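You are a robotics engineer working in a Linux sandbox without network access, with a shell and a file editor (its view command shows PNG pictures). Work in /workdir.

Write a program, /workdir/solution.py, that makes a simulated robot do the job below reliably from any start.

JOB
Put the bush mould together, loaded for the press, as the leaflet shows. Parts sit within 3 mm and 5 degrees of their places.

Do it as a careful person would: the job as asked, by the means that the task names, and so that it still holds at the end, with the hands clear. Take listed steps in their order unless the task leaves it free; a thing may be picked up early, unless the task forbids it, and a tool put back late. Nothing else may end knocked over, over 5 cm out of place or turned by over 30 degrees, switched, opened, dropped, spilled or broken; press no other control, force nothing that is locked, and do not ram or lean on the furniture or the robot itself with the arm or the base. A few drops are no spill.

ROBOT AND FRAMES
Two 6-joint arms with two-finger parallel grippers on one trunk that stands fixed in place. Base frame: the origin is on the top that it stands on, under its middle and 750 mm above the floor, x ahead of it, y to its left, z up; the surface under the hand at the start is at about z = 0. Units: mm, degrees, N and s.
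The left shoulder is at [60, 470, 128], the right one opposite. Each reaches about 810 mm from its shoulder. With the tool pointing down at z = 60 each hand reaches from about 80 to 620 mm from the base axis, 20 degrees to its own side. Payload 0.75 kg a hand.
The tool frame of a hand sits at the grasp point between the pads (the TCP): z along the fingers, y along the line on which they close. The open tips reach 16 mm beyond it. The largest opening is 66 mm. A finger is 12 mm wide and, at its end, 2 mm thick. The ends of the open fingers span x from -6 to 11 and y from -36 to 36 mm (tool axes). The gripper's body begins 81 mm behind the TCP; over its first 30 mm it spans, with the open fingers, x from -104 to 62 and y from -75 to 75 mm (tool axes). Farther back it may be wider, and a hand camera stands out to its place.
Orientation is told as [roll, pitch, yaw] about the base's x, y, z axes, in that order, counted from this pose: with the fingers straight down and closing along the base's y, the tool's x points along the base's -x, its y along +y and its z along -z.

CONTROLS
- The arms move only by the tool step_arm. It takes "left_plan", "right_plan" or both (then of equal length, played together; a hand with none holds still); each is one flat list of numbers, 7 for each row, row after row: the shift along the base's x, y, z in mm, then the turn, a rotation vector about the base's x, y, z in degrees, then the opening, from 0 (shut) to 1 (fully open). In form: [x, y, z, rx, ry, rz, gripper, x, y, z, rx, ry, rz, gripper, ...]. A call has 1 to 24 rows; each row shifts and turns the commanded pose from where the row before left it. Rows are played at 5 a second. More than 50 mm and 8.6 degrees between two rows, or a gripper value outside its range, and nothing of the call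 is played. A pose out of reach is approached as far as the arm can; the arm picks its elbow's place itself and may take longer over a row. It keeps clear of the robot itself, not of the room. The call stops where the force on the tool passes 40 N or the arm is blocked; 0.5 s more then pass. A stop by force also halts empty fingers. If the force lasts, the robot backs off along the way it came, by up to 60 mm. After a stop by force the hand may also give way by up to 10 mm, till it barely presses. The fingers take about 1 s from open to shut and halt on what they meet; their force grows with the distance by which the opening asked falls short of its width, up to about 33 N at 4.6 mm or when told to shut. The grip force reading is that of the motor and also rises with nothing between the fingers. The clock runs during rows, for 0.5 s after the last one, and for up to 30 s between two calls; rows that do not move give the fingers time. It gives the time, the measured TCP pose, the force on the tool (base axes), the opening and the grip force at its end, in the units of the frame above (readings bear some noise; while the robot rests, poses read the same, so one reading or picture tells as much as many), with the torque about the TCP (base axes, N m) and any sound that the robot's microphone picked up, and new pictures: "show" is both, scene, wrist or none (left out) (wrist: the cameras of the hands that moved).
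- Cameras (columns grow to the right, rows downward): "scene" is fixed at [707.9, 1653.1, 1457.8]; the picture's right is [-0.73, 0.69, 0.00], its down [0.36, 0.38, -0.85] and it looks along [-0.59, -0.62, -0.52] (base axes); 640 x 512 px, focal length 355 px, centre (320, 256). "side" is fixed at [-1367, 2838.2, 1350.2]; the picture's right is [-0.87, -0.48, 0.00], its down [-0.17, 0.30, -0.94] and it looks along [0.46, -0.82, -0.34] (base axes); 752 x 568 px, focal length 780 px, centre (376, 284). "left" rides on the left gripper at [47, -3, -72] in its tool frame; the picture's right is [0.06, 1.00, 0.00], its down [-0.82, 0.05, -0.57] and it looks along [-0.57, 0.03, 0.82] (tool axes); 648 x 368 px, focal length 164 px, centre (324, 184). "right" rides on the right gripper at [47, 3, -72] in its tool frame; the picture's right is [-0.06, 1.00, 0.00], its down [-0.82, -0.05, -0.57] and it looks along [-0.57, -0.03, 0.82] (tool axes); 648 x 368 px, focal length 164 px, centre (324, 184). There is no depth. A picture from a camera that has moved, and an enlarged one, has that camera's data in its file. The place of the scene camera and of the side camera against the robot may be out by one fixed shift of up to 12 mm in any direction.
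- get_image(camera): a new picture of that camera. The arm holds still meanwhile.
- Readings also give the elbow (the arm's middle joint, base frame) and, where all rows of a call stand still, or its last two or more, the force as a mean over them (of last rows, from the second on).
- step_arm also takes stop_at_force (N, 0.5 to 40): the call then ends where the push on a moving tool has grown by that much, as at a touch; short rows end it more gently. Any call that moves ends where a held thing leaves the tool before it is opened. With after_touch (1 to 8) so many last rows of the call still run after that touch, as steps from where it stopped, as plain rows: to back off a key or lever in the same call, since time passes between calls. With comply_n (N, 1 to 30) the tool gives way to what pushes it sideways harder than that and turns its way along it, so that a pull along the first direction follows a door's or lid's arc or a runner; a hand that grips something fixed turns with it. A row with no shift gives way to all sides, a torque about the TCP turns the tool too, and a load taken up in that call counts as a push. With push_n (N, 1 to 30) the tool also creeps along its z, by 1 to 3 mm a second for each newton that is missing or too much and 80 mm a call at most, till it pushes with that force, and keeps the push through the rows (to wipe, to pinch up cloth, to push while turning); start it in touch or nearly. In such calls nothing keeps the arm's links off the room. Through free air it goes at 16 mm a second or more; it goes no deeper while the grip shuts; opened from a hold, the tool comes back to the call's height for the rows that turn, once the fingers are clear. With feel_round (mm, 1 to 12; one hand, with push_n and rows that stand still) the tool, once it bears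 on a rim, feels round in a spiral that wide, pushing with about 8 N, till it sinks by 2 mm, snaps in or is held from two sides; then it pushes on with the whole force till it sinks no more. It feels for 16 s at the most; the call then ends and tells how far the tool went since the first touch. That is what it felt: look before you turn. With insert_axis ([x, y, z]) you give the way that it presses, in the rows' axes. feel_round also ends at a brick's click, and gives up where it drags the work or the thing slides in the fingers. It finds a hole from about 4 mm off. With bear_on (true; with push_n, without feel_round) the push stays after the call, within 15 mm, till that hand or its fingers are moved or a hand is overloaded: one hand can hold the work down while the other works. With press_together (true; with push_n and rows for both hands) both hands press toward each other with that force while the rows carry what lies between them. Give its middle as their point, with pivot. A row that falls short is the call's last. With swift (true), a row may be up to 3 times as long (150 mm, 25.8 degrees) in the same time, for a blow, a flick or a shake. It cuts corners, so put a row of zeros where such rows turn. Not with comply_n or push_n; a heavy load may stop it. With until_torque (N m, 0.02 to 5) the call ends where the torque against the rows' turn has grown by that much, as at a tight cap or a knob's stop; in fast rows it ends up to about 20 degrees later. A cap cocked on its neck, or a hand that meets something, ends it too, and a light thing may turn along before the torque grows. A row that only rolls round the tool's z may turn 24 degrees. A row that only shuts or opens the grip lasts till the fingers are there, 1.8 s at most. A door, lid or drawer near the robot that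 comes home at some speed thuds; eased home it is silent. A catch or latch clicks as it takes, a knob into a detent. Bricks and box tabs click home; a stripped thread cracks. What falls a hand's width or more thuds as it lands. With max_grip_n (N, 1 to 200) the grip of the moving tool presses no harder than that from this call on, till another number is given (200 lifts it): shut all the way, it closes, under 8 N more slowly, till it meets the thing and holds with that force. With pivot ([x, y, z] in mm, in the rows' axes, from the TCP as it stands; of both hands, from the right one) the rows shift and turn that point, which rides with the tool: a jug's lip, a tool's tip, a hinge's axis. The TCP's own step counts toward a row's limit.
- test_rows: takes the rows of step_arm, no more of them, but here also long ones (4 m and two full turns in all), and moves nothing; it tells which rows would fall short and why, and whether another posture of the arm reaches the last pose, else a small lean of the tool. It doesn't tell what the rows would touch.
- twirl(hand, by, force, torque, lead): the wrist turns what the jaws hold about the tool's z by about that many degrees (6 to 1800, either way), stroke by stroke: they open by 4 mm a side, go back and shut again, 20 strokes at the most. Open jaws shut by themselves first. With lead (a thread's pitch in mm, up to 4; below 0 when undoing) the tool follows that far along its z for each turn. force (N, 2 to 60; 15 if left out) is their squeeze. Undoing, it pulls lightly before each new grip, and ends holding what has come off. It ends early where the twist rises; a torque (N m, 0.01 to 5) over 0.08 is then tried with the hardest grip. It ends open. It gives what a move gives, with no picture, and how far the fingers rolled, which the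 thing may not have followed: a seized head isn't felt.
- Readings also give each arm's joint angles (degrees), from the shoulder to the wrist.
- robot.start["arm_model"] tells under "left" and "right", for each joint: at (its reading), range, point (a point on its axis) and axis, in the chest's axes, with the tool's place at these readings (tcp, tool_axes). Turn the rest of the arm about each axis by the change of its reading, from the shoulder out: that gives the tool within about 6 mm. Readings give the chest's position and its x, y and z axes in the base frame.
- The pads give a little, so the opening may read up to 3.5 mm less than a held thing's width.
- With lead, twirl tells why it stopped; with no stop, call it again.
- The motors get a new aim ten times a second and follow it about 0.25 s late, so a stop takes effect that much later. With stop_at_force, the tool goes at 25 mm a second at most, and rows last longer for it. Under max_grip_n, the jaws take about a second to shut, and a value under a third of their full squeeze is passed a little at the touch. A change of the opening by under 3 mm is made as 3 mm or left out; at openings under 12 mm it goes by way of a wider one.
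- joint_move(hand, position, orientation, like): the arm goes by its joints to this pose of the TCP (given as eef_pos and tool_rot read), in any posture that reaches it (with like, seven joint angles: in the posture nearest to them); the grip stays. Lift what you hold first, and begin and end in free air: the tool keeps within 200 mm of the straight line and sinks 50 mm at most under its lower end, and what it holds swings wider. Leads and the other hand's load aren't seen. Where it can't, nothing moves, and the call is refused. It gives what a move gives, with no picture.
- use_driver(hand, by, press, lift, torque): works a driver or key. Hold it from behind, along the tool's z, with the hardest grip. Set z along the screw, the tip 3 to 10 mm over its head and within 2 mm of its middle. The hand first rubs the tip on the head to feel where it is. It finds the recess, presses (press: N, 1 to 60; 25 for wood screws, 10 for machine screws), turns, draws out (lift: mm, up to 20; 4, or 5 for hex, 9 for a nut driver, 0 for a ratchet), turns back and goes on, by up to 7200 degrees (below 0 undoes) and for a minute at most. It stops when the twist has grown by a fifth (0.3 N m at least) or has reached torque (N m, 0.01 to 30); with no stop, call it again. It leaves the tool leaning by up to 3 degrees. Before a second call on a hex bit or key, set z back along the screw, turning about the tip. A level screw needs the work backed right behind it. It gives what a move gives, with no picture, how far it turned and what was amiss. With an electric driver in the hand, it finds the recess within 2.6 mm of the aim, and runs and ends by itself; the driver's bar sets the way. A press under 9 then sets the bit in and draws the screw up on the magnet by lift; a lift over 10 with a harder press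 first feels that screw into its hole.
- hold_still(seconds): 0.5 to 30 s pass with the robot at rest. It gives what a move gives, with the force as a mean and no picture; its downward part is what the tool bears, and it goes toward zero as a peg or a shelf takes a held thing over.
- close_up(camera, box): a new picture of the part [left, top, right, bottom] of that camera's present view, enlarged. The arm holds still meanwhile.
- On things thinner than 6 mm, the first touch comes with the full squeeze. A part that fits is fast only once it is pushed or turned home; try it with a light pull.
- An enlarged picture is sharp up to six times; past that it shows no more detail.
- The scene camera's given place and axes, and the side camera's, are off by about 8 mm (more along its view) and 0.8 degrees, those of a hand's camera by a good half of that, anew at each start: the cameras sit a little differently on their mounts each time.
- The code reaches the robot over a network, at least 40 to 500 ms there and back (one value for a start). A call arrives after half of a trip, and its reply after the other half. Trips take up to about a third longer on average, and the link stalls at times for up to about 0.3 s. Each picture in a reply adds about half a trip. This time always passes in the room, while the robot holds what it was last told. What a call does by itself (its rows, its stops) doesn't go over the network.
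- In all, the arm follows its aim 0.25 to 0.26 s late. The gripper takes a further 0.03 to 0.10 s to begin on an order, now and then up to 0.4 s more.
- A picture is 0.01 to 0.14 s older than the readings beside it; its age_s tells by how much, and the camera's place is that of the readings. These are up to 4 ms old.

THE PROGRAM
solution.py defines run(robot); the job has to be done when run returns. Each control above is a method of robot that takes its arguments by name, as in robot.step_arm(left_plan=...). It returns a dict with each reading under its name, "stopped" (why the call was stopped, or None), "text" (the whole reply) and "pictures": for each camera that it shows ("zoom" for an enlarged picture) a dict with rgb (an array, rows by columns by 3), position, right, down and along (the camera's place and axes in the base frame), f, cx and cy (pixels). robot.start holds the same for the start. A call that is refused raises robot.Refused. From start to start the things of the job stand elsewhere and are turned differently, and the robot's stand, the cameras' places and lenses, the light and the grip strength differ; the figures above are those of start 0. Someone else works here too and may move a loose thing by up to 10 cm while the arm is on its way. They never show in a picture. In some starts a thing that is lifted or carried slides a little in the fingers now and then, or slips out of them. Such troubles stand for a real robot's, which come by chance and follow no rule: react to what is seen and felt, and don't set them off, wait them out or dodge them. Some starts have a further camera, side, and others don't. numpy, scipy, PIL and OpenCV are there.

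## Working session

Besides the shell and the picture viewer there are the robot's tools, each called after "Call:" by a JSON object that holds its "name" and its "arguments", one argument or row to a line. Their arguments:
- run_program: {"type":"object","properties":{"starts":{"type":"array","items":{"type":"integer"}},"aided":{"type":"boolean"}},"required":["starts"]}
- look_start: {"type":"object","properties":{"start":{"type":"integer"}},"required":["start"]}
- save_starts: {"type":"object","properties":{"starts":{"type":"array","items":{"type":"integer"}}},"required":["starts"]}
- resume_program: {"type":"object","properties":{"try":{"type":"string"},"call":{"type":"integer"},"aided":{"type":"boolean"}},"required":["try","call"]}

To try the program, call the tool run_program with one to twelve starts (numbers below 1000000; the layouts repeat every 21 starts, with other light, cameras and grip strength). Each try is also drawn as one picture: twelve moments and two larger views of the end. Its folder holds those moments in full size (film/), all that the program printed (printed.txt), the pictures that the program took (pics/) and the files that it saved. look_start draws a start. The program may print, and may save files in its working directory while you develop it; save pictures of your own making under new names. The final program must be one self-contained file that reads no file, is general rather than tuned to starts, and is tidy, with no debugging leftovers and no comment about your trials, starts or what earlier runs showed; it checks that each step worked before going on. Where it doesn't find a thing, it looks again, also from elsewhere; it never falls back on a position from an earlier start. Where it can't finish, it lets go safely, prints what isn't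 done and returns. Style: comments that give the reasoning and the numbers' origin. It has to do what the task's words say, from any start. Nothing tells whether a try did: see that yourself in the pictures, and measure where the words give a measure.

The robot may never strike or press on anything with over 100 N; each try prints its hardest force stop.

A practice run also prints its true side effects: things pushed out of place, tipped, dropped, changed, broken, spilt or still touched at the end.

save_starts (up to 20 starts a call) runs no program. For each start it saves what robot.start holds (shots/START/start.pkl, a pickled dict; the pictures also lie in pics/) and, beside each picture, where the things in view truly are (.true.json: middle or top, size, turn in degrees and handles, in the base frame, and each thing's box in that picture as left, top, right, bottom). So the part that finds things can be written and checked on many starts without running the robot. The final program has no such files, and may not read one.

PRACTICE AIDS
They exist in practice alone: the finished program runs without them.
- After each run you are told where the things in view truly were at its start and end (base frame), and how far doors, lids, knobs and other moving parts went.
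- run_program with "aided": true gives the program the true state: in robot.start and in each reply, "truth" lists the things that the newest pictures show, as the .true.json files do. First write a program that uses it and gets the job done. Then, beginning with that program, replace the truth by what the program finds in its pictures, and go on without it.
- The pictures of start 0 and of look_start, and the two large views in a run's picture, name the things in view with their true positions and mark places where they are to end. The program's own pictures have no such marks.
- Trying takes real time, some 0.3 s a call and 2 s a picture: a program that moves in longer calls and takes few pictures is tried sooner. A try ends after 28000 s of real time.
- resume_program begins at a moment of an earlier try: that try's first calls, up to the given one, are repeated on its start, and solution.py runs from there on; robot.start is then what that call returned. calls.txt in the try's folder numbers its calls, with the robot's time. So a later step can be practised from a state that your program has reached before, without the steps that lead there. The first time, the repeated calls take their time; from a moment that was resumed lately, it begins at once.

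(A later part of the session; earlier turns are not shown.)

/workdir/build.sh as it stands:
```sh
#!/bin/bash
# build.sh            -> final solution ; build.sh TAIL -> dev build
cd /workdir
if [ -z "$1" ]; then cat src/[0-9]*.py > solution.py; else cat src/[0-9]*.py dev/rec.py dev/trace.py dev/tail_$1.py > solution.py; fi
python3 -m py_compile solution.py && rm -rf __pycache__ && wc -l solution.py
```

```bash
cd /workdir; sed -n '108,123p;322,346p' runs/066_start400/trace.txt | cut -c1-190; echo; sed -n '386,470p' runs/066_start411/trace.txt | cut -c1-190; echo; sed -n '219,242p' runs/066_start417/trace.txt | cut -c1-190
```

```text
[ 195  409s]     slide z 49.9 [0.  0.1 0.1] deg [-0.1 -0.3  3.3] mm F [-1.9  4.4  1.4] (0,)
[ 196  411s]     slide z 49.2 [0.1 0.1 0.1] deg [-0.1 -0.3  2.5] mm F [-3.1  6.   0.1] (0,)
[ 197  413s]     slide z 47.8 [-0.   0.   0.1] deg [ 0.3 -0.3  1.1] mm F [  3.4 -10.    0.4] (4,)
[ 197  413s]   lower: True [-0.   0.   0.1] deg [ 0.4 -0.1  1.1] mm F [  3.4 -10.    0.4]
[ 202  422s]   SITS core pin [ 0.  -0.1  0. ] deg [ 0.3 -0.3 -0.2] mm home 0.62 raised 0.64
[ 202  422s]        #11 merits 0.75/259 0.73/212 0.62/101
[ 205  471s]     travel off [-1.4  0.5 -0.1] deg [ -0.9  -0.9 -13. ] mm
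[ 206  471s]   look [-0.1  0.1  0. ] deg [-2.2 -0.7 -0.2] mm #12 merits 0.72/73
[ 208  474s]     step off 0.61 z 57.8 [ 0.2 -0.7 -0.3] deg [-0.7 -0.2 -2.8] mm F [ 0.3  2.3 -0.8] 
[ 209  475s]     step off 0.68 z 57.8 [ 0.2 -0.7 -0.4] deg [-0.7 -0.4  0.2] mm F [-1.6 -3.3 -0.7] 
[ 211  477s]     step off 1.68 z 46.8 [ 0.8 -0.3 -0.5] deg [0.5 1.5 9. ] mm F [-0.2  1.1  2.8] 
[ 211  477s]   ! pick the fingers met something on their way down to the core pin 
Trying again: the fingers met something on their way down to the core pin.
[ 243  544s] stock: missing [] [285.9 -30.7] [('pin block', [410, -31, 11]), ('leaflet', [508, -77, 0]), ('leaflet', [496, 680, 0]), ('cavity plate', [85, -205, 13]), ('pot plate', [336, -30
[ 243  544s] PLAN core pin -47.0 left from [256. 166.] ease 19.2/17.1 lean 0 
[ 243  544s]    moves core pin across
[ 552 1382s] stock: missing [] [286.2 -30.5] [('pin block', [411, -31, 11]), ('leaflet', [508, -78, 0]), ('leaflet', [495, 680, 0]), ('pot plate', [336, -303, 10]), ('plunger plate', [431, -
[ 552 1385s] PLAN outer shell -47.0 right from [224. -31.] ease 14.7/13.4 lean 40 RELAY
[ 552 1385s]    moves outer shell BY ENDS
[ 554 1404s]   look [-0.2  0.  -0.6] deg [-0.8  0.4 -0.9] mm #46 merits 0.55/138
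[ 556 1406s]     step off 0.41 z 60.6 [0.3 0.3 0.2] deg [-0.3  0.   0.9] mm F [-1.1 -0.5  2.1] 
[ 557 1407s]     step off 0.72 z 54.0 [-0.4  0.2  0.1] deg [-0.4 -0.5 -2.8] mm F [-0.4 -3.5  1. ] 
[ 559 1409s]     step off 1.11 z 42.4 [ 0.2 -0.  -0.1] deg [0.1 1.1 2.3] mm F [-1.   1.8  3.2] 
[ 560 1410s]     step off 0.82 z 39.6 [ 0.2 -0.3  0. ] deg [ 0.4 -0.7 -0.5] mm F [0.3 0.8 2.8] 
[ 561 1412s]   picked: opening 23.1 off [ 0.2  0.5 -0.1] deg [-0.5 -0.  -1.4] mm
[ 564 1424s]   in hand [-0.3 -0.   0.3] deg [-0.4  0.1 -0.1] mm
[ 566 1429s]     step off 0.41 z 46.3 [-0.1 -0.   0. ] deg [ 0.4 -0.1 -0.6] mm F [0.1 0.5 1.1] 
[ 567 1430s]     step off 0.42 z 43.9 [-0.2  0.   0.1] deg [-0.4 -0.1 -0.1] mm F [-0.7  0.3  1.6] 
[ 568 1432s]     step off 1.00 z 40.6 [ 0.2 -0.2  0.2] deg [-0.5  0.8  1.1] mm F [-0.1  1.8  8. ] 
[ 571 1436s]   stood #47 merits 0.53/130
[ 571 1438s] PLAN outer shell -47.0 right from [154. -49.] ease 13.7/18.7 lean -40 
[ 571 1438s]    moves outer shell across
[ 574 1446s]   ! look_at the outer shell isn't where it was #48 merits 0.25/273
[ 574 1446s]   ! pick the outer shell isn't where it was 
[ 574 1446s]   ! fill the outer shell isn't where it was 
Trying again: the outer shell isn't where it was.
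[ 606 1525s] stock: missing [] [285.9 -30.5] [('pin block', [411, -31, 11]), ('leaflet', [507, -77, 1]), ('leaflet', [495, 680, 0]), ('pot plate', [336, -303, 11]), ('plunger plate', [431, -
[ 606 1526s] PLAN outer shell -47.0 right from [142. -57.] ease 15.0/20.0 lean 50 
[ 606 1526s]    moves outer shell across
[ 610 1559s]   look [-0.3 -0.2 -0.5] deg [-0.7  0.2 -0.4] mm #49 merits 0.65/332
[ 612 1562s]     step off 0.95 z 58.7 [-0.4  0.   0. ] deg [-0.3 -0.8 -1. ] mm F [-0.9  0.   2.6] 

[ 659 1464s] stock: missing [] [292.   20.9] [('pin block', [447, 24, 10]), ('leaflet', [513, 29, 0]), ('pot plate', [326, -262, 10]), ('plunger plate', [420, -240, 11]), ('rubber charge', [
[ 659 1468s] PLAN outer shell -47.0 right from [227.  21.] ease 14.8/13.7 lean 40 RELAY
[ 659 1468s]    moves outer shell BY ENDS
[ 661 1487s]   look [ 0.  -0.  -0.5] deg [-0.7 -0.  -1.4] mm #65 merits 0.59/140
[ 663 1490s]     step off 1.29 z 59.2 [ 0.1  0.3 -0.1] deg [-1.2 -0.3 -0.5] mm F [-0.3 -0.4  1.6] 
[ 664 1491s]     step off 0.98 z 56.7 [-0.3  0.1 -0.1] deg [ 0.5 -0.8 -0. ] mm F [-0.2 -2.1  1.7] 
[ 666 1494s]     step off 0.30 z 38.6 [ 0.5  0.1 -0. ] deg [ 0.   0.2 -1.5] mm F [-0.5  1.   1.8] 
[ 667 1495s]   picked: opening 22.7 off [ 0.4 -0.1 -0.1] deg [-1.1 -0.1 -1.2] mm
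[ 670 1506s]   in hand [ 0.1  0.  -0. ] deg [-0.1 -0.1  0.2] mm
[ 672 1511s]     step off 0.81 z 47.0 [-0.1  0.1  0.1] deg [-0.3 -0.7 -0.4] mm F [-0.2 -2.8  1. ] 
[ 673 1513s]     step off 1.16 z 45.2 [ 0.2 -0.2  0.2] deg [0.9 0.5 0.8] mm F [-1.   0.8  1.9] 
[ 674 1515s]     step off 0.39 z 41.1 [ 0.1  0.1 -0.2] deg [ 0.4 -0.2  1.2] mm F [0.3 1.6 6.2] 
[ 677 1518s]   stood #66 merits 0.56/115
[ 677 1522s] PLAN outer shell -47.0 left from [155.  -0.] ease 14.6/10.3 lean -16 
[ 677 1522s]    moves outer shell across
[ 679 1533s]     travel off [-0.9  0.3 -0.1] deg [ 4.6 -1.   8.6] mm
[ 680 1534s]   look [ 0.3  0.2 -0.4] deg [ 2.7  0.5 -0.6] mm #67 merits 0.68/138
[ 682 1536s]     step off 1.03 z 57.1 [ 0.  -0.2  0.2] deg [ 1.  -0.1 -0.4] mm F [ 0.3 -0.2  2.4] 
[ 683 1538s]     step off 0.85 z 55.2 [ 0.  -0.1 -0.2] deg [-0.8 -0.4  0.7] mm F [ 0.1 -1.9  3.1] 
[ 685 1540s]     step off 1.81 z 24.5 [-0.2  0.9  0.5] deg [ 1.8  1.  -1.4] mm F [ 0.9 -2.9  2.3] 
[ 686 1541s]     step off 0.23 z 24.1 [-0.4  1.4  0.4] deg [ 0.3  0.3 -1.7] mm F [-1.   2.4  1.5] 
[ 687 1543s]   picked: opening 34.2 off [-1.4 -0.4  0. ] deg [ 0.3 -0.1 -2.3] mm
[ 687 1543s]   ! aim the outer shell can't reach its place as it sits in the hand 
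[ 687 1543s]   ! fill the outer shell can't reach its place as it sits in the hand 
Trying again: the outer shell can't reach its place as it sits in the hand.
[ 689 1552s]   in hand [-0.   0.4 -0. ] deg [-0.1  0.2  0.2] mm
[ 691 1557s]     step off 0.48 z 30.7 [-0.1  0.2  0.1] deg [ 0.3 -0.4  0.2] mm F [ 0.7 -1.4  1.7] 
[ 692 1559s]     step off 1.34 z 24.1 [0.5 0.4 0.1] deg [ 0.1  1.2 -3.4] mm F [ 0.3 -3.1  0.6] 
[ 693 1561s]     step off 0.41 z 23.3 [0.2 0.4 0.2] deg [0.  0.3 0.3] mm F [ 0.1 -6.1  7.8] 
[ 696 1565s]   stood #68 merits 0.54/124
[ 696 1568s] PLAN outer shell -47.0 left from [155.   0.] ease 14.8/10.3 lean -16 
[ 696 1568s]    moves outer shell across
[ 698 1573s]   look [ 0.3 -0.2  0. ] deg [-1.9  1.1 -0.5] mm #69 merits 0.65/136
[ 700 1575s]     step off 2.06 z 58.0 [ 0.1 -0.1  0.1] deg [-2.  -0.5  0.4] mm F [-0.3 -2.3  2.5] 
[ 701 1576s]     step off 1.12 z 52.5 [ 0.2 -0.8 -0.4] deg [ 0.7  0.6 -2.1] mm F [-0.3 -0.3  1.3] 
[ 703 1578s]     step off 0.43 z 25.7 [-0.   0.8  0.1] deg [-0.2 -0.1 -0.3] mm F [ 0.  -3.6  0.9] 
[ 704 1580s]   picked: opening 34.9 off [-0.6  0.5 -0.2] deg [ 0.7 -0.1 -0.5] mm
[ 707 1594s]   in hand [-0.  -0.4  0.2] deg [ 0.8  0.2 -0.5] mm
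[ 707 1594s]   aim: base [ 0.1  0.  -0.1] deg [-1.   0.5 -0.1] mm #70 merits 0.56/132 0.74/672 0.64/250 [ 85.  32. 101. -74.  82. 133.]
[ 709 1599s]     step off 1.15 z 79.1 [-0.   0.1  0.1] deg [ 0.4  1.1 -0.5] mm F [-1.4  5.8  1.8] 
[ 710 1600s]     step off 1.55 z 75.2 [ 0.  -0.1 -0.1] deg [-0.9 -1.3 -1.4] mm F [-0.5  5.8  1.5] 
[ 711 1602s]     step off 0.49 z 77.6 [ 0.1 -0.8  0.2] deg [-0.3 -0.6  1. ] mm F [-0.9  4.3  1.2] 
[ 712 1605s]     step off 0.29 z 73.0 [ 0.4 -1.1  0.1] deg [-0.2 -0.3  1.5] mm F [-2.2  7.3  5.4] (0,)
[ 713 1613s]     step off 0.38 z 73.0 [ 0.4 -1.1  0.2] deg [-0.2 -0.3  2.4] mm F [-1.9  6.7  5.6] (np.int64(0),)
[ 714 1621s]     step off 0.46 z 72.2 [ 0.2 -1.3  0.3] deg [-0.9 -0.4  1.7] mm F [-3.6  8.2 10.2] (np.int64(4),)
[ 715 1627s]     step off 3.25 z 67.3 [ 1.  -1.5  0. ] deg [-3.9 -0.7 -2.4] mm F [-2.7  8.4  8.9] (np.int64(8),)
[ 715 1627s]   enter: True
[ 715 1627s]   lower: True [ 1.  -1.5  0. ] deg [-3.9 -0.7 -1.5] mm F [-2.7  8.4  8.9]
[ 721 1644s]   SITS outer shell [16.4  1.6  0.1] deg [ 0.3 -1.6 18.5] mm home 0.16 raised 0.69
[ 721 1644s]        #71 merits 0.53/1178 0.68/318 0.69/274
[ 723 1649s]   SITS outer shell [16.7  1.8  0.1] deg [ 0.1 -1.9 18.8] mm home 0.15 raised 0.72
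[ 723 1649s]        #72 merits 0.61/913 0.60/257 0.72/293
[ 726 1657s]   SITS outer shell [16.7  2.3  0. ] deg [-0.2 -0.8 19.2] mm home 0.19 raised 0.66
[ 726 1657s]        #73 merits 0.48/1069 0.70/279 0.66/287
[ 726 1657s]   ! verify the outer shell sits 19.3 mm and 16.9 degrees off its place 
[ 726 1657s]   ! fill the outer shell sits 19.3 mm and 16.9 degrees off its place 
Trying again: the outer shell sits 19.3 mm and 16.9 degrees off its place.
[ 726 1658s] PLAN outer shell -47.0 left from [291.  68.] ease 21.0/21.1 lean 0 
[ 726 1658s]    moves outer shell across
[ 728 1664s]   look [ 0.1  0.3 -0.7] deg [-1.2 -0.7 -0.3] mm #74 merits 0.63/294
[ 730 1667s]     step off 0.34 z 93.5 [ 0.3 -0.3  0. ] deg [-0.3 -0.3 -0.2] mm F [ 1.  -1.3  2.4] 
[ 731 1668s]     step off 0.88 z 89.7 [-0.2 -0.3  0.1] deg [-0.6 -0.7 -0.9] mm F [ 2.1 -1.4  2.8] 
[ 733 1670s]     step off 0.29 z 73.1 [0.1 0.1 0.2] deg [0.2 0.1 1.2] mm F [ 0.1 -0.6  2.4] 
[ 734 1675s]   picked: opening 34.9 off [-0.2 -0.1  0.2] deg [-0.2  0.   0.6] mm
[ 736 1690s]   in hand [-0.  -0.4  0. ] deg [-0.1  0.2 -0. ] mm
[ 736 1690s]   aim: base [-0.1 -0.1  0.1] deg [-0.  -0.3 -0.7] mm #75 merits 0.53/329 0.65/293 0.75/90 [ 59.  25.  81.   2.  75. -29.]
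[ 738 1696s]     step off 0.59 z 83.1 [ 0.3 -0.2 -0.1] deg [-0.3  0.4 -0.1] mm F [ 0.3 -0.6  2.3] 
[ 739 1697s]     step off 1.73 z 80.7 [-0.1  0.1  0. ] deg [-1.4 -0.9  0.5] mm F [ 0.3 -0.6  2. ] 
[ 740 1699s]     step off 0.30 z 80.0 [ 0.3 -0.5  0.1] deg [-0.  -0.  -0.3] mm F [0.4 0.1 1.8] 
[ 741 1704s]     step off 0.27 z 78.4 [ 0.3 -0.5 -0. ] deg [-0.  -0.1  3.2] mm F [ 1.6 -0.6  8.7] (0,)
[ 742 1712s]     step off 0.49 z 77.7 [ 0.2 -0.6 -0.3] deg [-0.1 -0.5  2.4] mm F [ 1.3 -1.5 13.8] (np.int64(4),)
[ 743 1720s]     step off 0.37 z 77.5 [ 0.2 -0.6 -0.3] deg [-0.1 -0.4  2.4] mm F [-1.1  0.  17.2] (np.int64(8),)
[ 744 1727s]     step off 0.20 z 76.4 [ 0.2 -0.6 -0.4] deg [-0.4 -0.3  1.3] mm F [-0.2 -0.3 19.3] (np.int64(12),)
[ 745 1734s]     step off 0.35 z 76.1 [ 0.2 -0.6 -0.3] deg [-0.6 -0.3  2.2] mm F [-3.9  7.2 18.5] (np.int64(12),)
[ 745 1734s]   enter: False
The outer shell came to rest 22 mm above its place; aiming again.
[ 749 1751s]   in hand [-3.  -0.4 -0. ] deg [ 0.1  0.3 -1. ] mm
[ 749 1751s]   aim: base [-0.1 -0.2  0. ] deg [-0.  -0.3 -0.5] mm #76 merits 0.52/324 0.67/282 0.73/89 [ 59.  25.  80.   2.  76. -29.]
[ 751 1757s]     step off 0.61 z 81.3 [ 0.2  0.1 -0.1] deg [-0.1  0.5 -1.1] mm F [0.3 0.  1.6] 
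[ 752 1761s]     step off 0.58 z 77.3 [ 0.1  0.1 -0. ] deg [-0.3  0.4 -2.1] mm F [ 1.  -2.2  1.4] 
[ 753 1766s]     step off 0.38 z 76.9 [-0.1  0.   0.1] deg [ 0.2 -0.3  2.5] mm F [-0.2 -0.6  1.6] (0,)
[ 754 1770s]     step off 0.69 z 72.5 [0.2 0.3 0.1] deg [-0.4  0.3 -1.9] mm F [ 1.  -2.1  2.8] (np.int64(4),)
[ 754 1770s]   enter: True
[ 755 1775s]     slide z 66.3 [-0.2  0.1  0.1] deg [ 0.1 -0.4  3. ] mm F [-0.2 -0.5  1.3] (0,)
[ 756 1777s]     slide z 65.9 [-0.2  0.1  0.1] deg [ 0.  -0.3  2.6] mm F [ 1.6 -1.   2.5] (0,)

[ 418  927s] stock: missing [] [308.   -2.7] [('pin block', [421, -21, 11]), ('leaflet', [510, -72, 3]), ('leaflet', [488, 682, 0]), ('cavity plate', [140, -287, 13]), ('pot plate', [319, -2
[ 418  933s] PLAN inner tube -47.0 left from [254.  -6.] ease 11.7/10.1 lean -25 RELAY
[ 418  933s]    moves inner tube BY ENDS
[ 422  966s]   look [0.1 0.  0.4] deg [-0.7 -0.7 -1.4] mm #31 merits 0.67/140
[ 424  969s]     step off 0.20 z 40.7 [-0.1  0.1  0. ] deg [0.2 0.1 0.2] mm F [ 0.1 -1.3  1.7] 
[ 425  970s]     step off 1.03 z 36.4 [ 0.1 -0.1 -0.1] deg [-0.7  0.7 -1.1] mm F [0.6 0.1 3.3] 
[ 427  973s]     step off 1.07 z 15.7 [ 0.5 -0.2  0.1] deg [-0.8  0.7 -1.2] mm F [-1.   3.3  2. ] 
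[ 428  974s]     step off 0.62 z 16.1 [ 0.1 -0.5  0.2] deg [ 0.2 -0.6 -0.8] mm F [-0.2 -1.   2. ] 
[ 429  976s]   picked: opening 23.2 off [ 0.  -0.6  0. ] deg [ 0.2  0.  -1. ] mm
[ 431  987s]   in hand [ 0.3  0.  -0.3] deg [-0.2  0.1  0.7] mm
[ 433  992s]     step off 0.62 z 27.6 [-0.1  0.3  0.2] deg [-0.  -0.6 -0.1] mm F [-0.2 -1.5  2.7] 
[ 434  994s]     step off 1.27 z 24.1 [ 0.1  0.  -0.2] deg [ 1.   0.7 -0.5] mm F [0.1 0.3 0.8] 
[ 435  996s]     step off 0.43 z 21.1 [-0.2  0.2 -0.2] deg [0.4 0.3 1. ] mm F [-0.4  3.   6.6] 
[ 438 1001s]   stood #32 merits 0.69/137
[ 438 1003s] PLAN inner tube -47.0 left from [180.  50.] ease 16.4/16.2 lean -25 
[ 438 1003s]    moves inner tube across
[ 441 1011s]   ! look_at the inner tube isn't where it was #33 merits 0.37/140
[ 441 1011s]   ! pick the inner tube isn't where it was 
[ 441 1011s]   ! fill the inner tube isn't where it was 
Trying again: the inner tube isn't where it was.
[ 473 1079s] stock: missing [] [307.9  -3.1] [('pin block', [421, -21, 10]), ('leaflet', [512, -71, 1]), ('leaflet', [490, 682, 0]), ('cavity plate', [140, -287, 12]), ('pot plate', [319, -2
[ 473 1082s] PLAN inner tube -47.0 left from [193.  43.] ease 16.5/15.4 lean -25 
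[ 473 1082s]    moves inner tube across
[ 476 1112s]     travel off [ 0.8 -0.  -0.2] deg [ -4.2   0.2 -10. ] mm
```

```bash
cd /workdir; ./build.sh; cp solution.py dev/final_067.py; rm -rf dev/src_067; cp -r src dev/src_067; cat src/00_head.py src/20_vision.py; python3 -m pyflakes solution.py 2>&1 | head; awk 'length>125{print FILENAME": "FNR": "length}' solution.py; grep -n "open(\|pickle\|truth\|import " solution.py
```

```text
1998 solution.py
"""Put the bush mould together as its leaflet shows.

The parts have under a millimetre of play, while the arms' readings are off by several. So the
hands' cameras first calibrate the arms on the mould base, then survey the bench. Each part is
measured before it is gripped, seen in one picture with the mould before it goes in, lowered
gently, and measured again where it sits. Whatever fails is tried again from what is then seen.
"""
import itertools

import cv2
import numpy as np
from scipy.fft import fft2, ifft2
from scipy.optimize import least_squares, lsq_linear
from scipy.spatial import ConvexHull
from scipy.spatial.transform import Rotation

# ---------------------------------------------------------------- pictures

WIDTH, HEIGHT, FOCAL = 648, 368, 163.5      # a hand camera's whole picture
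FAINT = 2.5     # grey levels a pixel: an edge this steep counts half (grain is about 0.7)


class View:
    """One picture with the arm's state. Its camera pose follows the arm's calibration."""

    def __init__(self, arm, picture):
        self.arm, self.q, self.opening = arm, arm.q.copy(), arm.opening
        self.f, self.centre = picture["f"], np.array([picture["cx"], picture["cy"]]) - 0.5
        self.rgb = np.asarray(picture["rgb"])
        self.smooth = cv2.GaussianBlur(self.rgb.astype(np.float32), (0, 0), 0.7)
        self.update()
        # Which pixels show no finger, with room for the camera's place being a little off.
        self.free = np.ones((HEIGHT, WIDTH), np.uint8)
        for frame in finger_frames(self.opening):
            outline = self.project(apply(self.tool @ frame, FINGER.points[FINGER.points[:, 2] > -50]))
            cv2.fillConvexPoly(self.free, cv2.convexHull(outline.astype(np.int32)), 0)
        self.free = cv2.erode(self.free, np.ones((int(self.f / 50) + 3,) * 2))
        self.table = np.percentile(self.smooth[::8, ::8].reshape(-1, 3), 75, axis=0) + 1

    def update(self):
        self.tool = self.arm.tool(self.q)
        self.camera = self.tool @ self.arm.mount

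    def align(self, seen, known):
        """Take it that the camera is off, where it has a thing at `seen` that stands at `known`."""
        self.tool, self.camera = (known @ inverse(seen) @ T for T in (self.tool, self.camera))

    def pixels(self, local):
        return local[..., :2] / np.maximum(local[..., 2:], 1.0) * self.f + self.centre

    def project(self, points):
        return self.pixels(apply(inverse(self.camera), points))

    def scale(self, points):
        """Pixels to a millimetre at these points."""
        return self.f / np.maximum((points - self.camera[:3, 3]) @ self.camera[:3, 2], 20)

    def ground(self, uv, height):
        """Where the rays through these pixels meet a level plane (3 m off, near the horizon)."""
        rays = unit(np.c_[(uv - self.centre) / self.f, np.ones(len(uv))]) @ self.camera[:3, :3].T
        return self.camera[:2, 3] + rays[:, :2] * (height - self.camera[2, 3]) / np.minimum(rays[:, 2:], -0.08)

    def covers(self, points):
        local = apply(inverse(self.camera), points)
        uv = self.pixels(local)
        return local[:, 2].max() > 20 and (uv.max(0) > 0).all() and (uv.min(0) < (WIDTH, HEIGHT)).all()

    def sees(self, points, others=()):
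        """Which points lie in the picture and behind neither a finger nor one of `others`."""
        uv = self.project(points)
        free = ((uv > 2) & (uv < (WIDTH - 3, HEIGHT - 3))).all(-1)
        fingers = [(FINGER, self.tool @ frame) for frame in finger_frames(self.opening)]
        free[free] = in_sight(self.camera[:3, 3], points[free], fingers + solids_of(others))
        return free

    def samples(self, shape, T, others):
        """The edge points of a shape at T that show here, and their normals in the picture."""
        points, along = shape.edges(apply(inverse(T), self.camera[:3, 3]))
        points, along = apply(T, points), along @ T[:3, :3].T
        if others is not None:
            seen = self.sees(points, others)
            points, along = points[seen], along[seen]
        uv = self.project(points)
        normals = unit(self.project(points + 0.1 * along) - uv)[:, ::-1] * (1, -1)
        return points, uv, normals

    def tints(self, shape, T, others):
        """Colours within a shape's outline, as shares of the table's (most of any picture)."""
        solid = shape.solids[0]
        points = apply(T, solid.middle + 0.9 * (solid.points - solid.middle))
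        points = points[self.sees(points, others)]
        return lookup(self.smooth, self.project(points)[None])[0] / self.table if len(points) else np.zeros((0, 3))

    def edge_peaks(self, uv, normals, reach):
        """Along each normal: the sub-pixel offsets of the edges and how much each counts."""
        steps = np.arange(-reach - 2, reach + 3)[None, :, None]
        profile = sum(lookup(self.smooth, (uv + k * normals[:, ::-1] * (1, -1))[:, None]
                             + steps * normals[:, None]) for k in (-1.5, 0, 1.5)) / 3
        slope = np.sqrt(((profile[:, 2:] - profile[:, :-2]) ** 2).mean(2)) / 2
        a, b, c = slope[:, :-2], slope[:, 1:-1], slope[:, 2:]
        peak = (b >= a) & (b > c)
        offsets = np.arange(-reach, reach + 1) + peak * 0.5 * (a - c) / np.minimum(a - 2 * b + c, -1e-6)
        # Sharpening puts weaker echoes beside an edge; they count by their share of it.
        echo = b / np.maximum(cv2.dilate(slope, np.ones((1, 7)))[:, 1:-1], 1e-3)
        return offsets, peak * echo * b ** 2 / (b ** 2 + FAINT ** 2)


def lookup(image, uv):
    uv = uv.astype(np.float32)
    return cv2.remap(image, uv[..., 0], uv[..., 1], cv2.INTER_LINEAR, borderMode=cv2.BORDER_REPLICATE)


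class Match:
    """A shape's pose in pictures: `score` is the share of its `count` edge points found."""

    def __init__(self, T, score=0.0, count=0, information=None):
        self.T, self.score, self.count, self.information = T, score, count, information

    def merit(self):
        return self.score * self.count / (self.count + 20)


def fit(shape, T, views, spread, reach=2.0, slop=0.25, others=(), prior=None):
    """Pull a shape from T onto the edges in `views`.

    Each sample is drawn to the edges within `reach` mm, then to ever nearer ones, down to
    `slop` mm or a pixel. `spread` is how far the pose may be from `prior` (T if none is given),
    as a nudge.
    """
    prior = T if prior is None else prior
    stiffness = np.diag(1 / np.square(spread)) if np.ndim(spread) == 1 else np.linalg.inv(spread)
    views = [view for view in views if view.covers(apply(T, shape.corners()))]
    if not views:
        return Match(T)
    scale = np.median([view.scale(T[:3, 3]) for view in views])
    first, last = max(1.0, reach * scale), max(1.0, slop * scale)
    for width in np.r_[np.geomspace(max(first, last), last, int(np.log(first / last + 1) / 0.45) + 2), last]:
        rows = []
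        for view in views:
            points, uv, normals = view.samples(shape, T, others)
            if len(points):
                local = apply(inverse(view.camera), points)
                pull = np.c_[normals, -(normals * local[:, :2]).sum(1) / local[:, 2]]
                pull = view.f / local[:, 2:] * pull @ view.camera[:3, :3].T
                rows.append((np.c_[np.cross(points - T[:3, 3], pull), pull],
                             *view.edge_peaks(uv, normals, int(2.5 * width) + 1)))
        if not rows:
            return Match(T)
        J, offsets, strength = (np.vstack(column) for column in zip(*rows))
        x, back = np.zeros(6), gap(prior, T)
        for _ in range(3):
            w = strength * np.exp(-0.5 * ((offsets - (J @ x)[:, None]) / width) ** 2)
            total = w.sum(1)
            # Neighbouring samples share their errors, so four count as one reading.
            weighted = J.T * (total / (total + 0.2)) / (4 * width ** 2)
            information = weighted @ J
            x = np.linalg.solve(information + stiffness,
                                weighted @ ((w * offsets).sum(1) / (total + 1e-9)) + stiffness @ back)
        T = nudge(T, x)
    return Match(T, float(w.max(1).mean()), len(J), information)


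def best(matches):
    """The best of some matches; one that rests on few edge points counts for less."""
    return max(matches, key=Match.merit, default=Match(np.eye(4)))


def edge_map(views, height, low, size, step):
    """The views' edges laid on a level plane, where only those at its height coincide.

    Each is a complex number with twice the gradient's angle, so dark on light is the same as
    light on dark, and a length that saturates at 1, so faint edges count as much as strong ones.
    """
    total, weight = np.zeros(size[::-1], np.complex64), np.full(size[::-1], 1e-3, np.float32)
    for view in views:
        outline = (view.ground(np.array([(0, 0), (WIDTH, 0), (0, HEIGHT), (WIDTH, HEIGHT)]), height) - low) / step
        (x0, y0), (x1, y1) = (np.clip(v, 0, size).astype(int) for v in (outline.min(0), outline.max(0)))
        if min(x1 - x0, y1 - y0) < 5:
            continue
        x, y = np.meshgrid(low[0] + step * np.arange(x0, x1), low[1] + step * np.arange(y0, y1))
        grid = np.dstack([x, y, np.full_like(x, height)])
        uv, scale = view.project(grid), view.scale(grid)
        blur = 0.7 * step * np.median(scale)
        image = lookup(cv2.GaussianBlur(view.smooth, (0, 0), blur) if blur > 0.8 else view.smooth, uv)
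        gx, gy = (cv2.Sobel(image, cv2.CV_32F, i, 1 - i, scale=1 / 8) for i in (1, 0))
        # Near and steep views tell more than far and slanting ones.
        share = cv2.remap(view.free, *np.moveaxis(uv.astype(np.float32), 2, 0), cv2.INTER_NEAREST)
        share = share * (scale * np.abs(unit(grid - view.camera[:3, 3])[..., 2]) ** 2) ** 2
        field = (gx * gx - gy * gy + 2j * gx * gy).mean(2) / ((gx * gx + gy * gy).mean(2) + FAINT ** 2)
        total[y0:y1, x0:x1] += share * field
        weight[y0:y1, x0:x1] += share
    return total / weight


def candidates(shape, rest, yaws, views, low, high, count):
    """Likely poses of a shape that lies as `rest`, between the corners `low` and `high`: where
    its outline from above best covers the views' edges. `yaws` is the angle it may be turned by."""
    points, along = shape.edges(apply(inverse(rest), (0, 0, 1e4)))
    points, along = apply(rest, points), along @ rest[:3, :3].T
    level = np.abs(along[:, 2]) < 0.1
    top = level & (np.abs(points[:, 2] - np.percentile(points[level, 2], 70, method="nearest")) < 3)
    points, along = points[top], along[top]
    place, normal = points[:, 0] + 1j * points[:, 1], along[:, 1] - 1j * along[:, 0]
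    radius = np.abs(place).max()
    step = max(0.8, radius / 45)
    low = np.array(low, float) - radius
    size = np.array([cv2.getOptimalDFTSize(int(v)) for v in (np.array(high) + radius - low) / step])
    spectrum = fft2(edge_map(views, points[:, 2].mean(), low, size, step))
    scores, turns = np.zeros(size[::-1], np.float32), np.zeros(size[::-1])
    # From one turn to the next the outline's far end moves by two cells.
    for yaw in np.arange(0, yaws + 1e-6, 2 * step / radius):
        cells = place * np.exp(1j * yaw) / step
        template = np.zeros(size[::-1], np.complex64)
        np.add.at(template, (np.rint(cells.imag).astype(int), np.rint(cells.real).astype(int)),
                  (normal * np.exp(1j * yaw)) ** 2 / len(place))
        score = ifft2(spectrum * fft2(template).conj()).real
        turns[score > scores] = yaw
        scores = np.maximum(scores, score)
    rim = int(radius / step)
    peaks = scores >= np.maximum(cv2.dilate(scores, np.ones((9, 9))), 0.12)
    rows, columns = np.array(np.nonzero(peaks[rim:-rim, rim:-rim])) + rim
    return [flat(*(low + step * np.array([columns[i], rows[i]])), 0, turns[rows[i], columns[i]]) @ rest
            for i in np.argsort(-scores[rows, columns])[:count]]


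python3.13: No module named pyflakes
8:import itertools
10:import cv2
11:import numpy as np
12:from scipy.fft import fft2, ifft2
13:from scipy.optimize import least_squares, lsq_linear
14:from scipy.spatial import ConvexHull
15:from scipy.spatial.transform import Rotation
1345:def room_to_open(held):
1431:            height = max(0.0, rim + 0.8 - lowest(finger_solids(tool, room_to_open(held))))
1434:                ease = self.ease(arm, shifted(tool, height * UP), room_to_open(held), rise, bodies)
1449:                ease = min(self.ease(arm, tool, room_to_open(held), 50, bodies) for tool in tools)
1475:                    ease = self.ease(arm, tool, room_to_open(held), kind.bite + 45, others)
1548:        arm.grip = room_to_open(plan.held)
1573:            arm.held, arm.grip = None, min(MAX_OPENING, max(arm.opening + 6, room_to_open(held)))
1719:        arm.set_grip(span(held) + 2.2 if in_pot else room_to_open(held), rest=2)
1909:        if self.ease(arm, tool, room_to_open(arm.held), 30, self.bodies()) == -np.inf:
1928:            if self.ease(arm, tool, room_to_open(arm.held), 50, self.bodies()) > 0:
```

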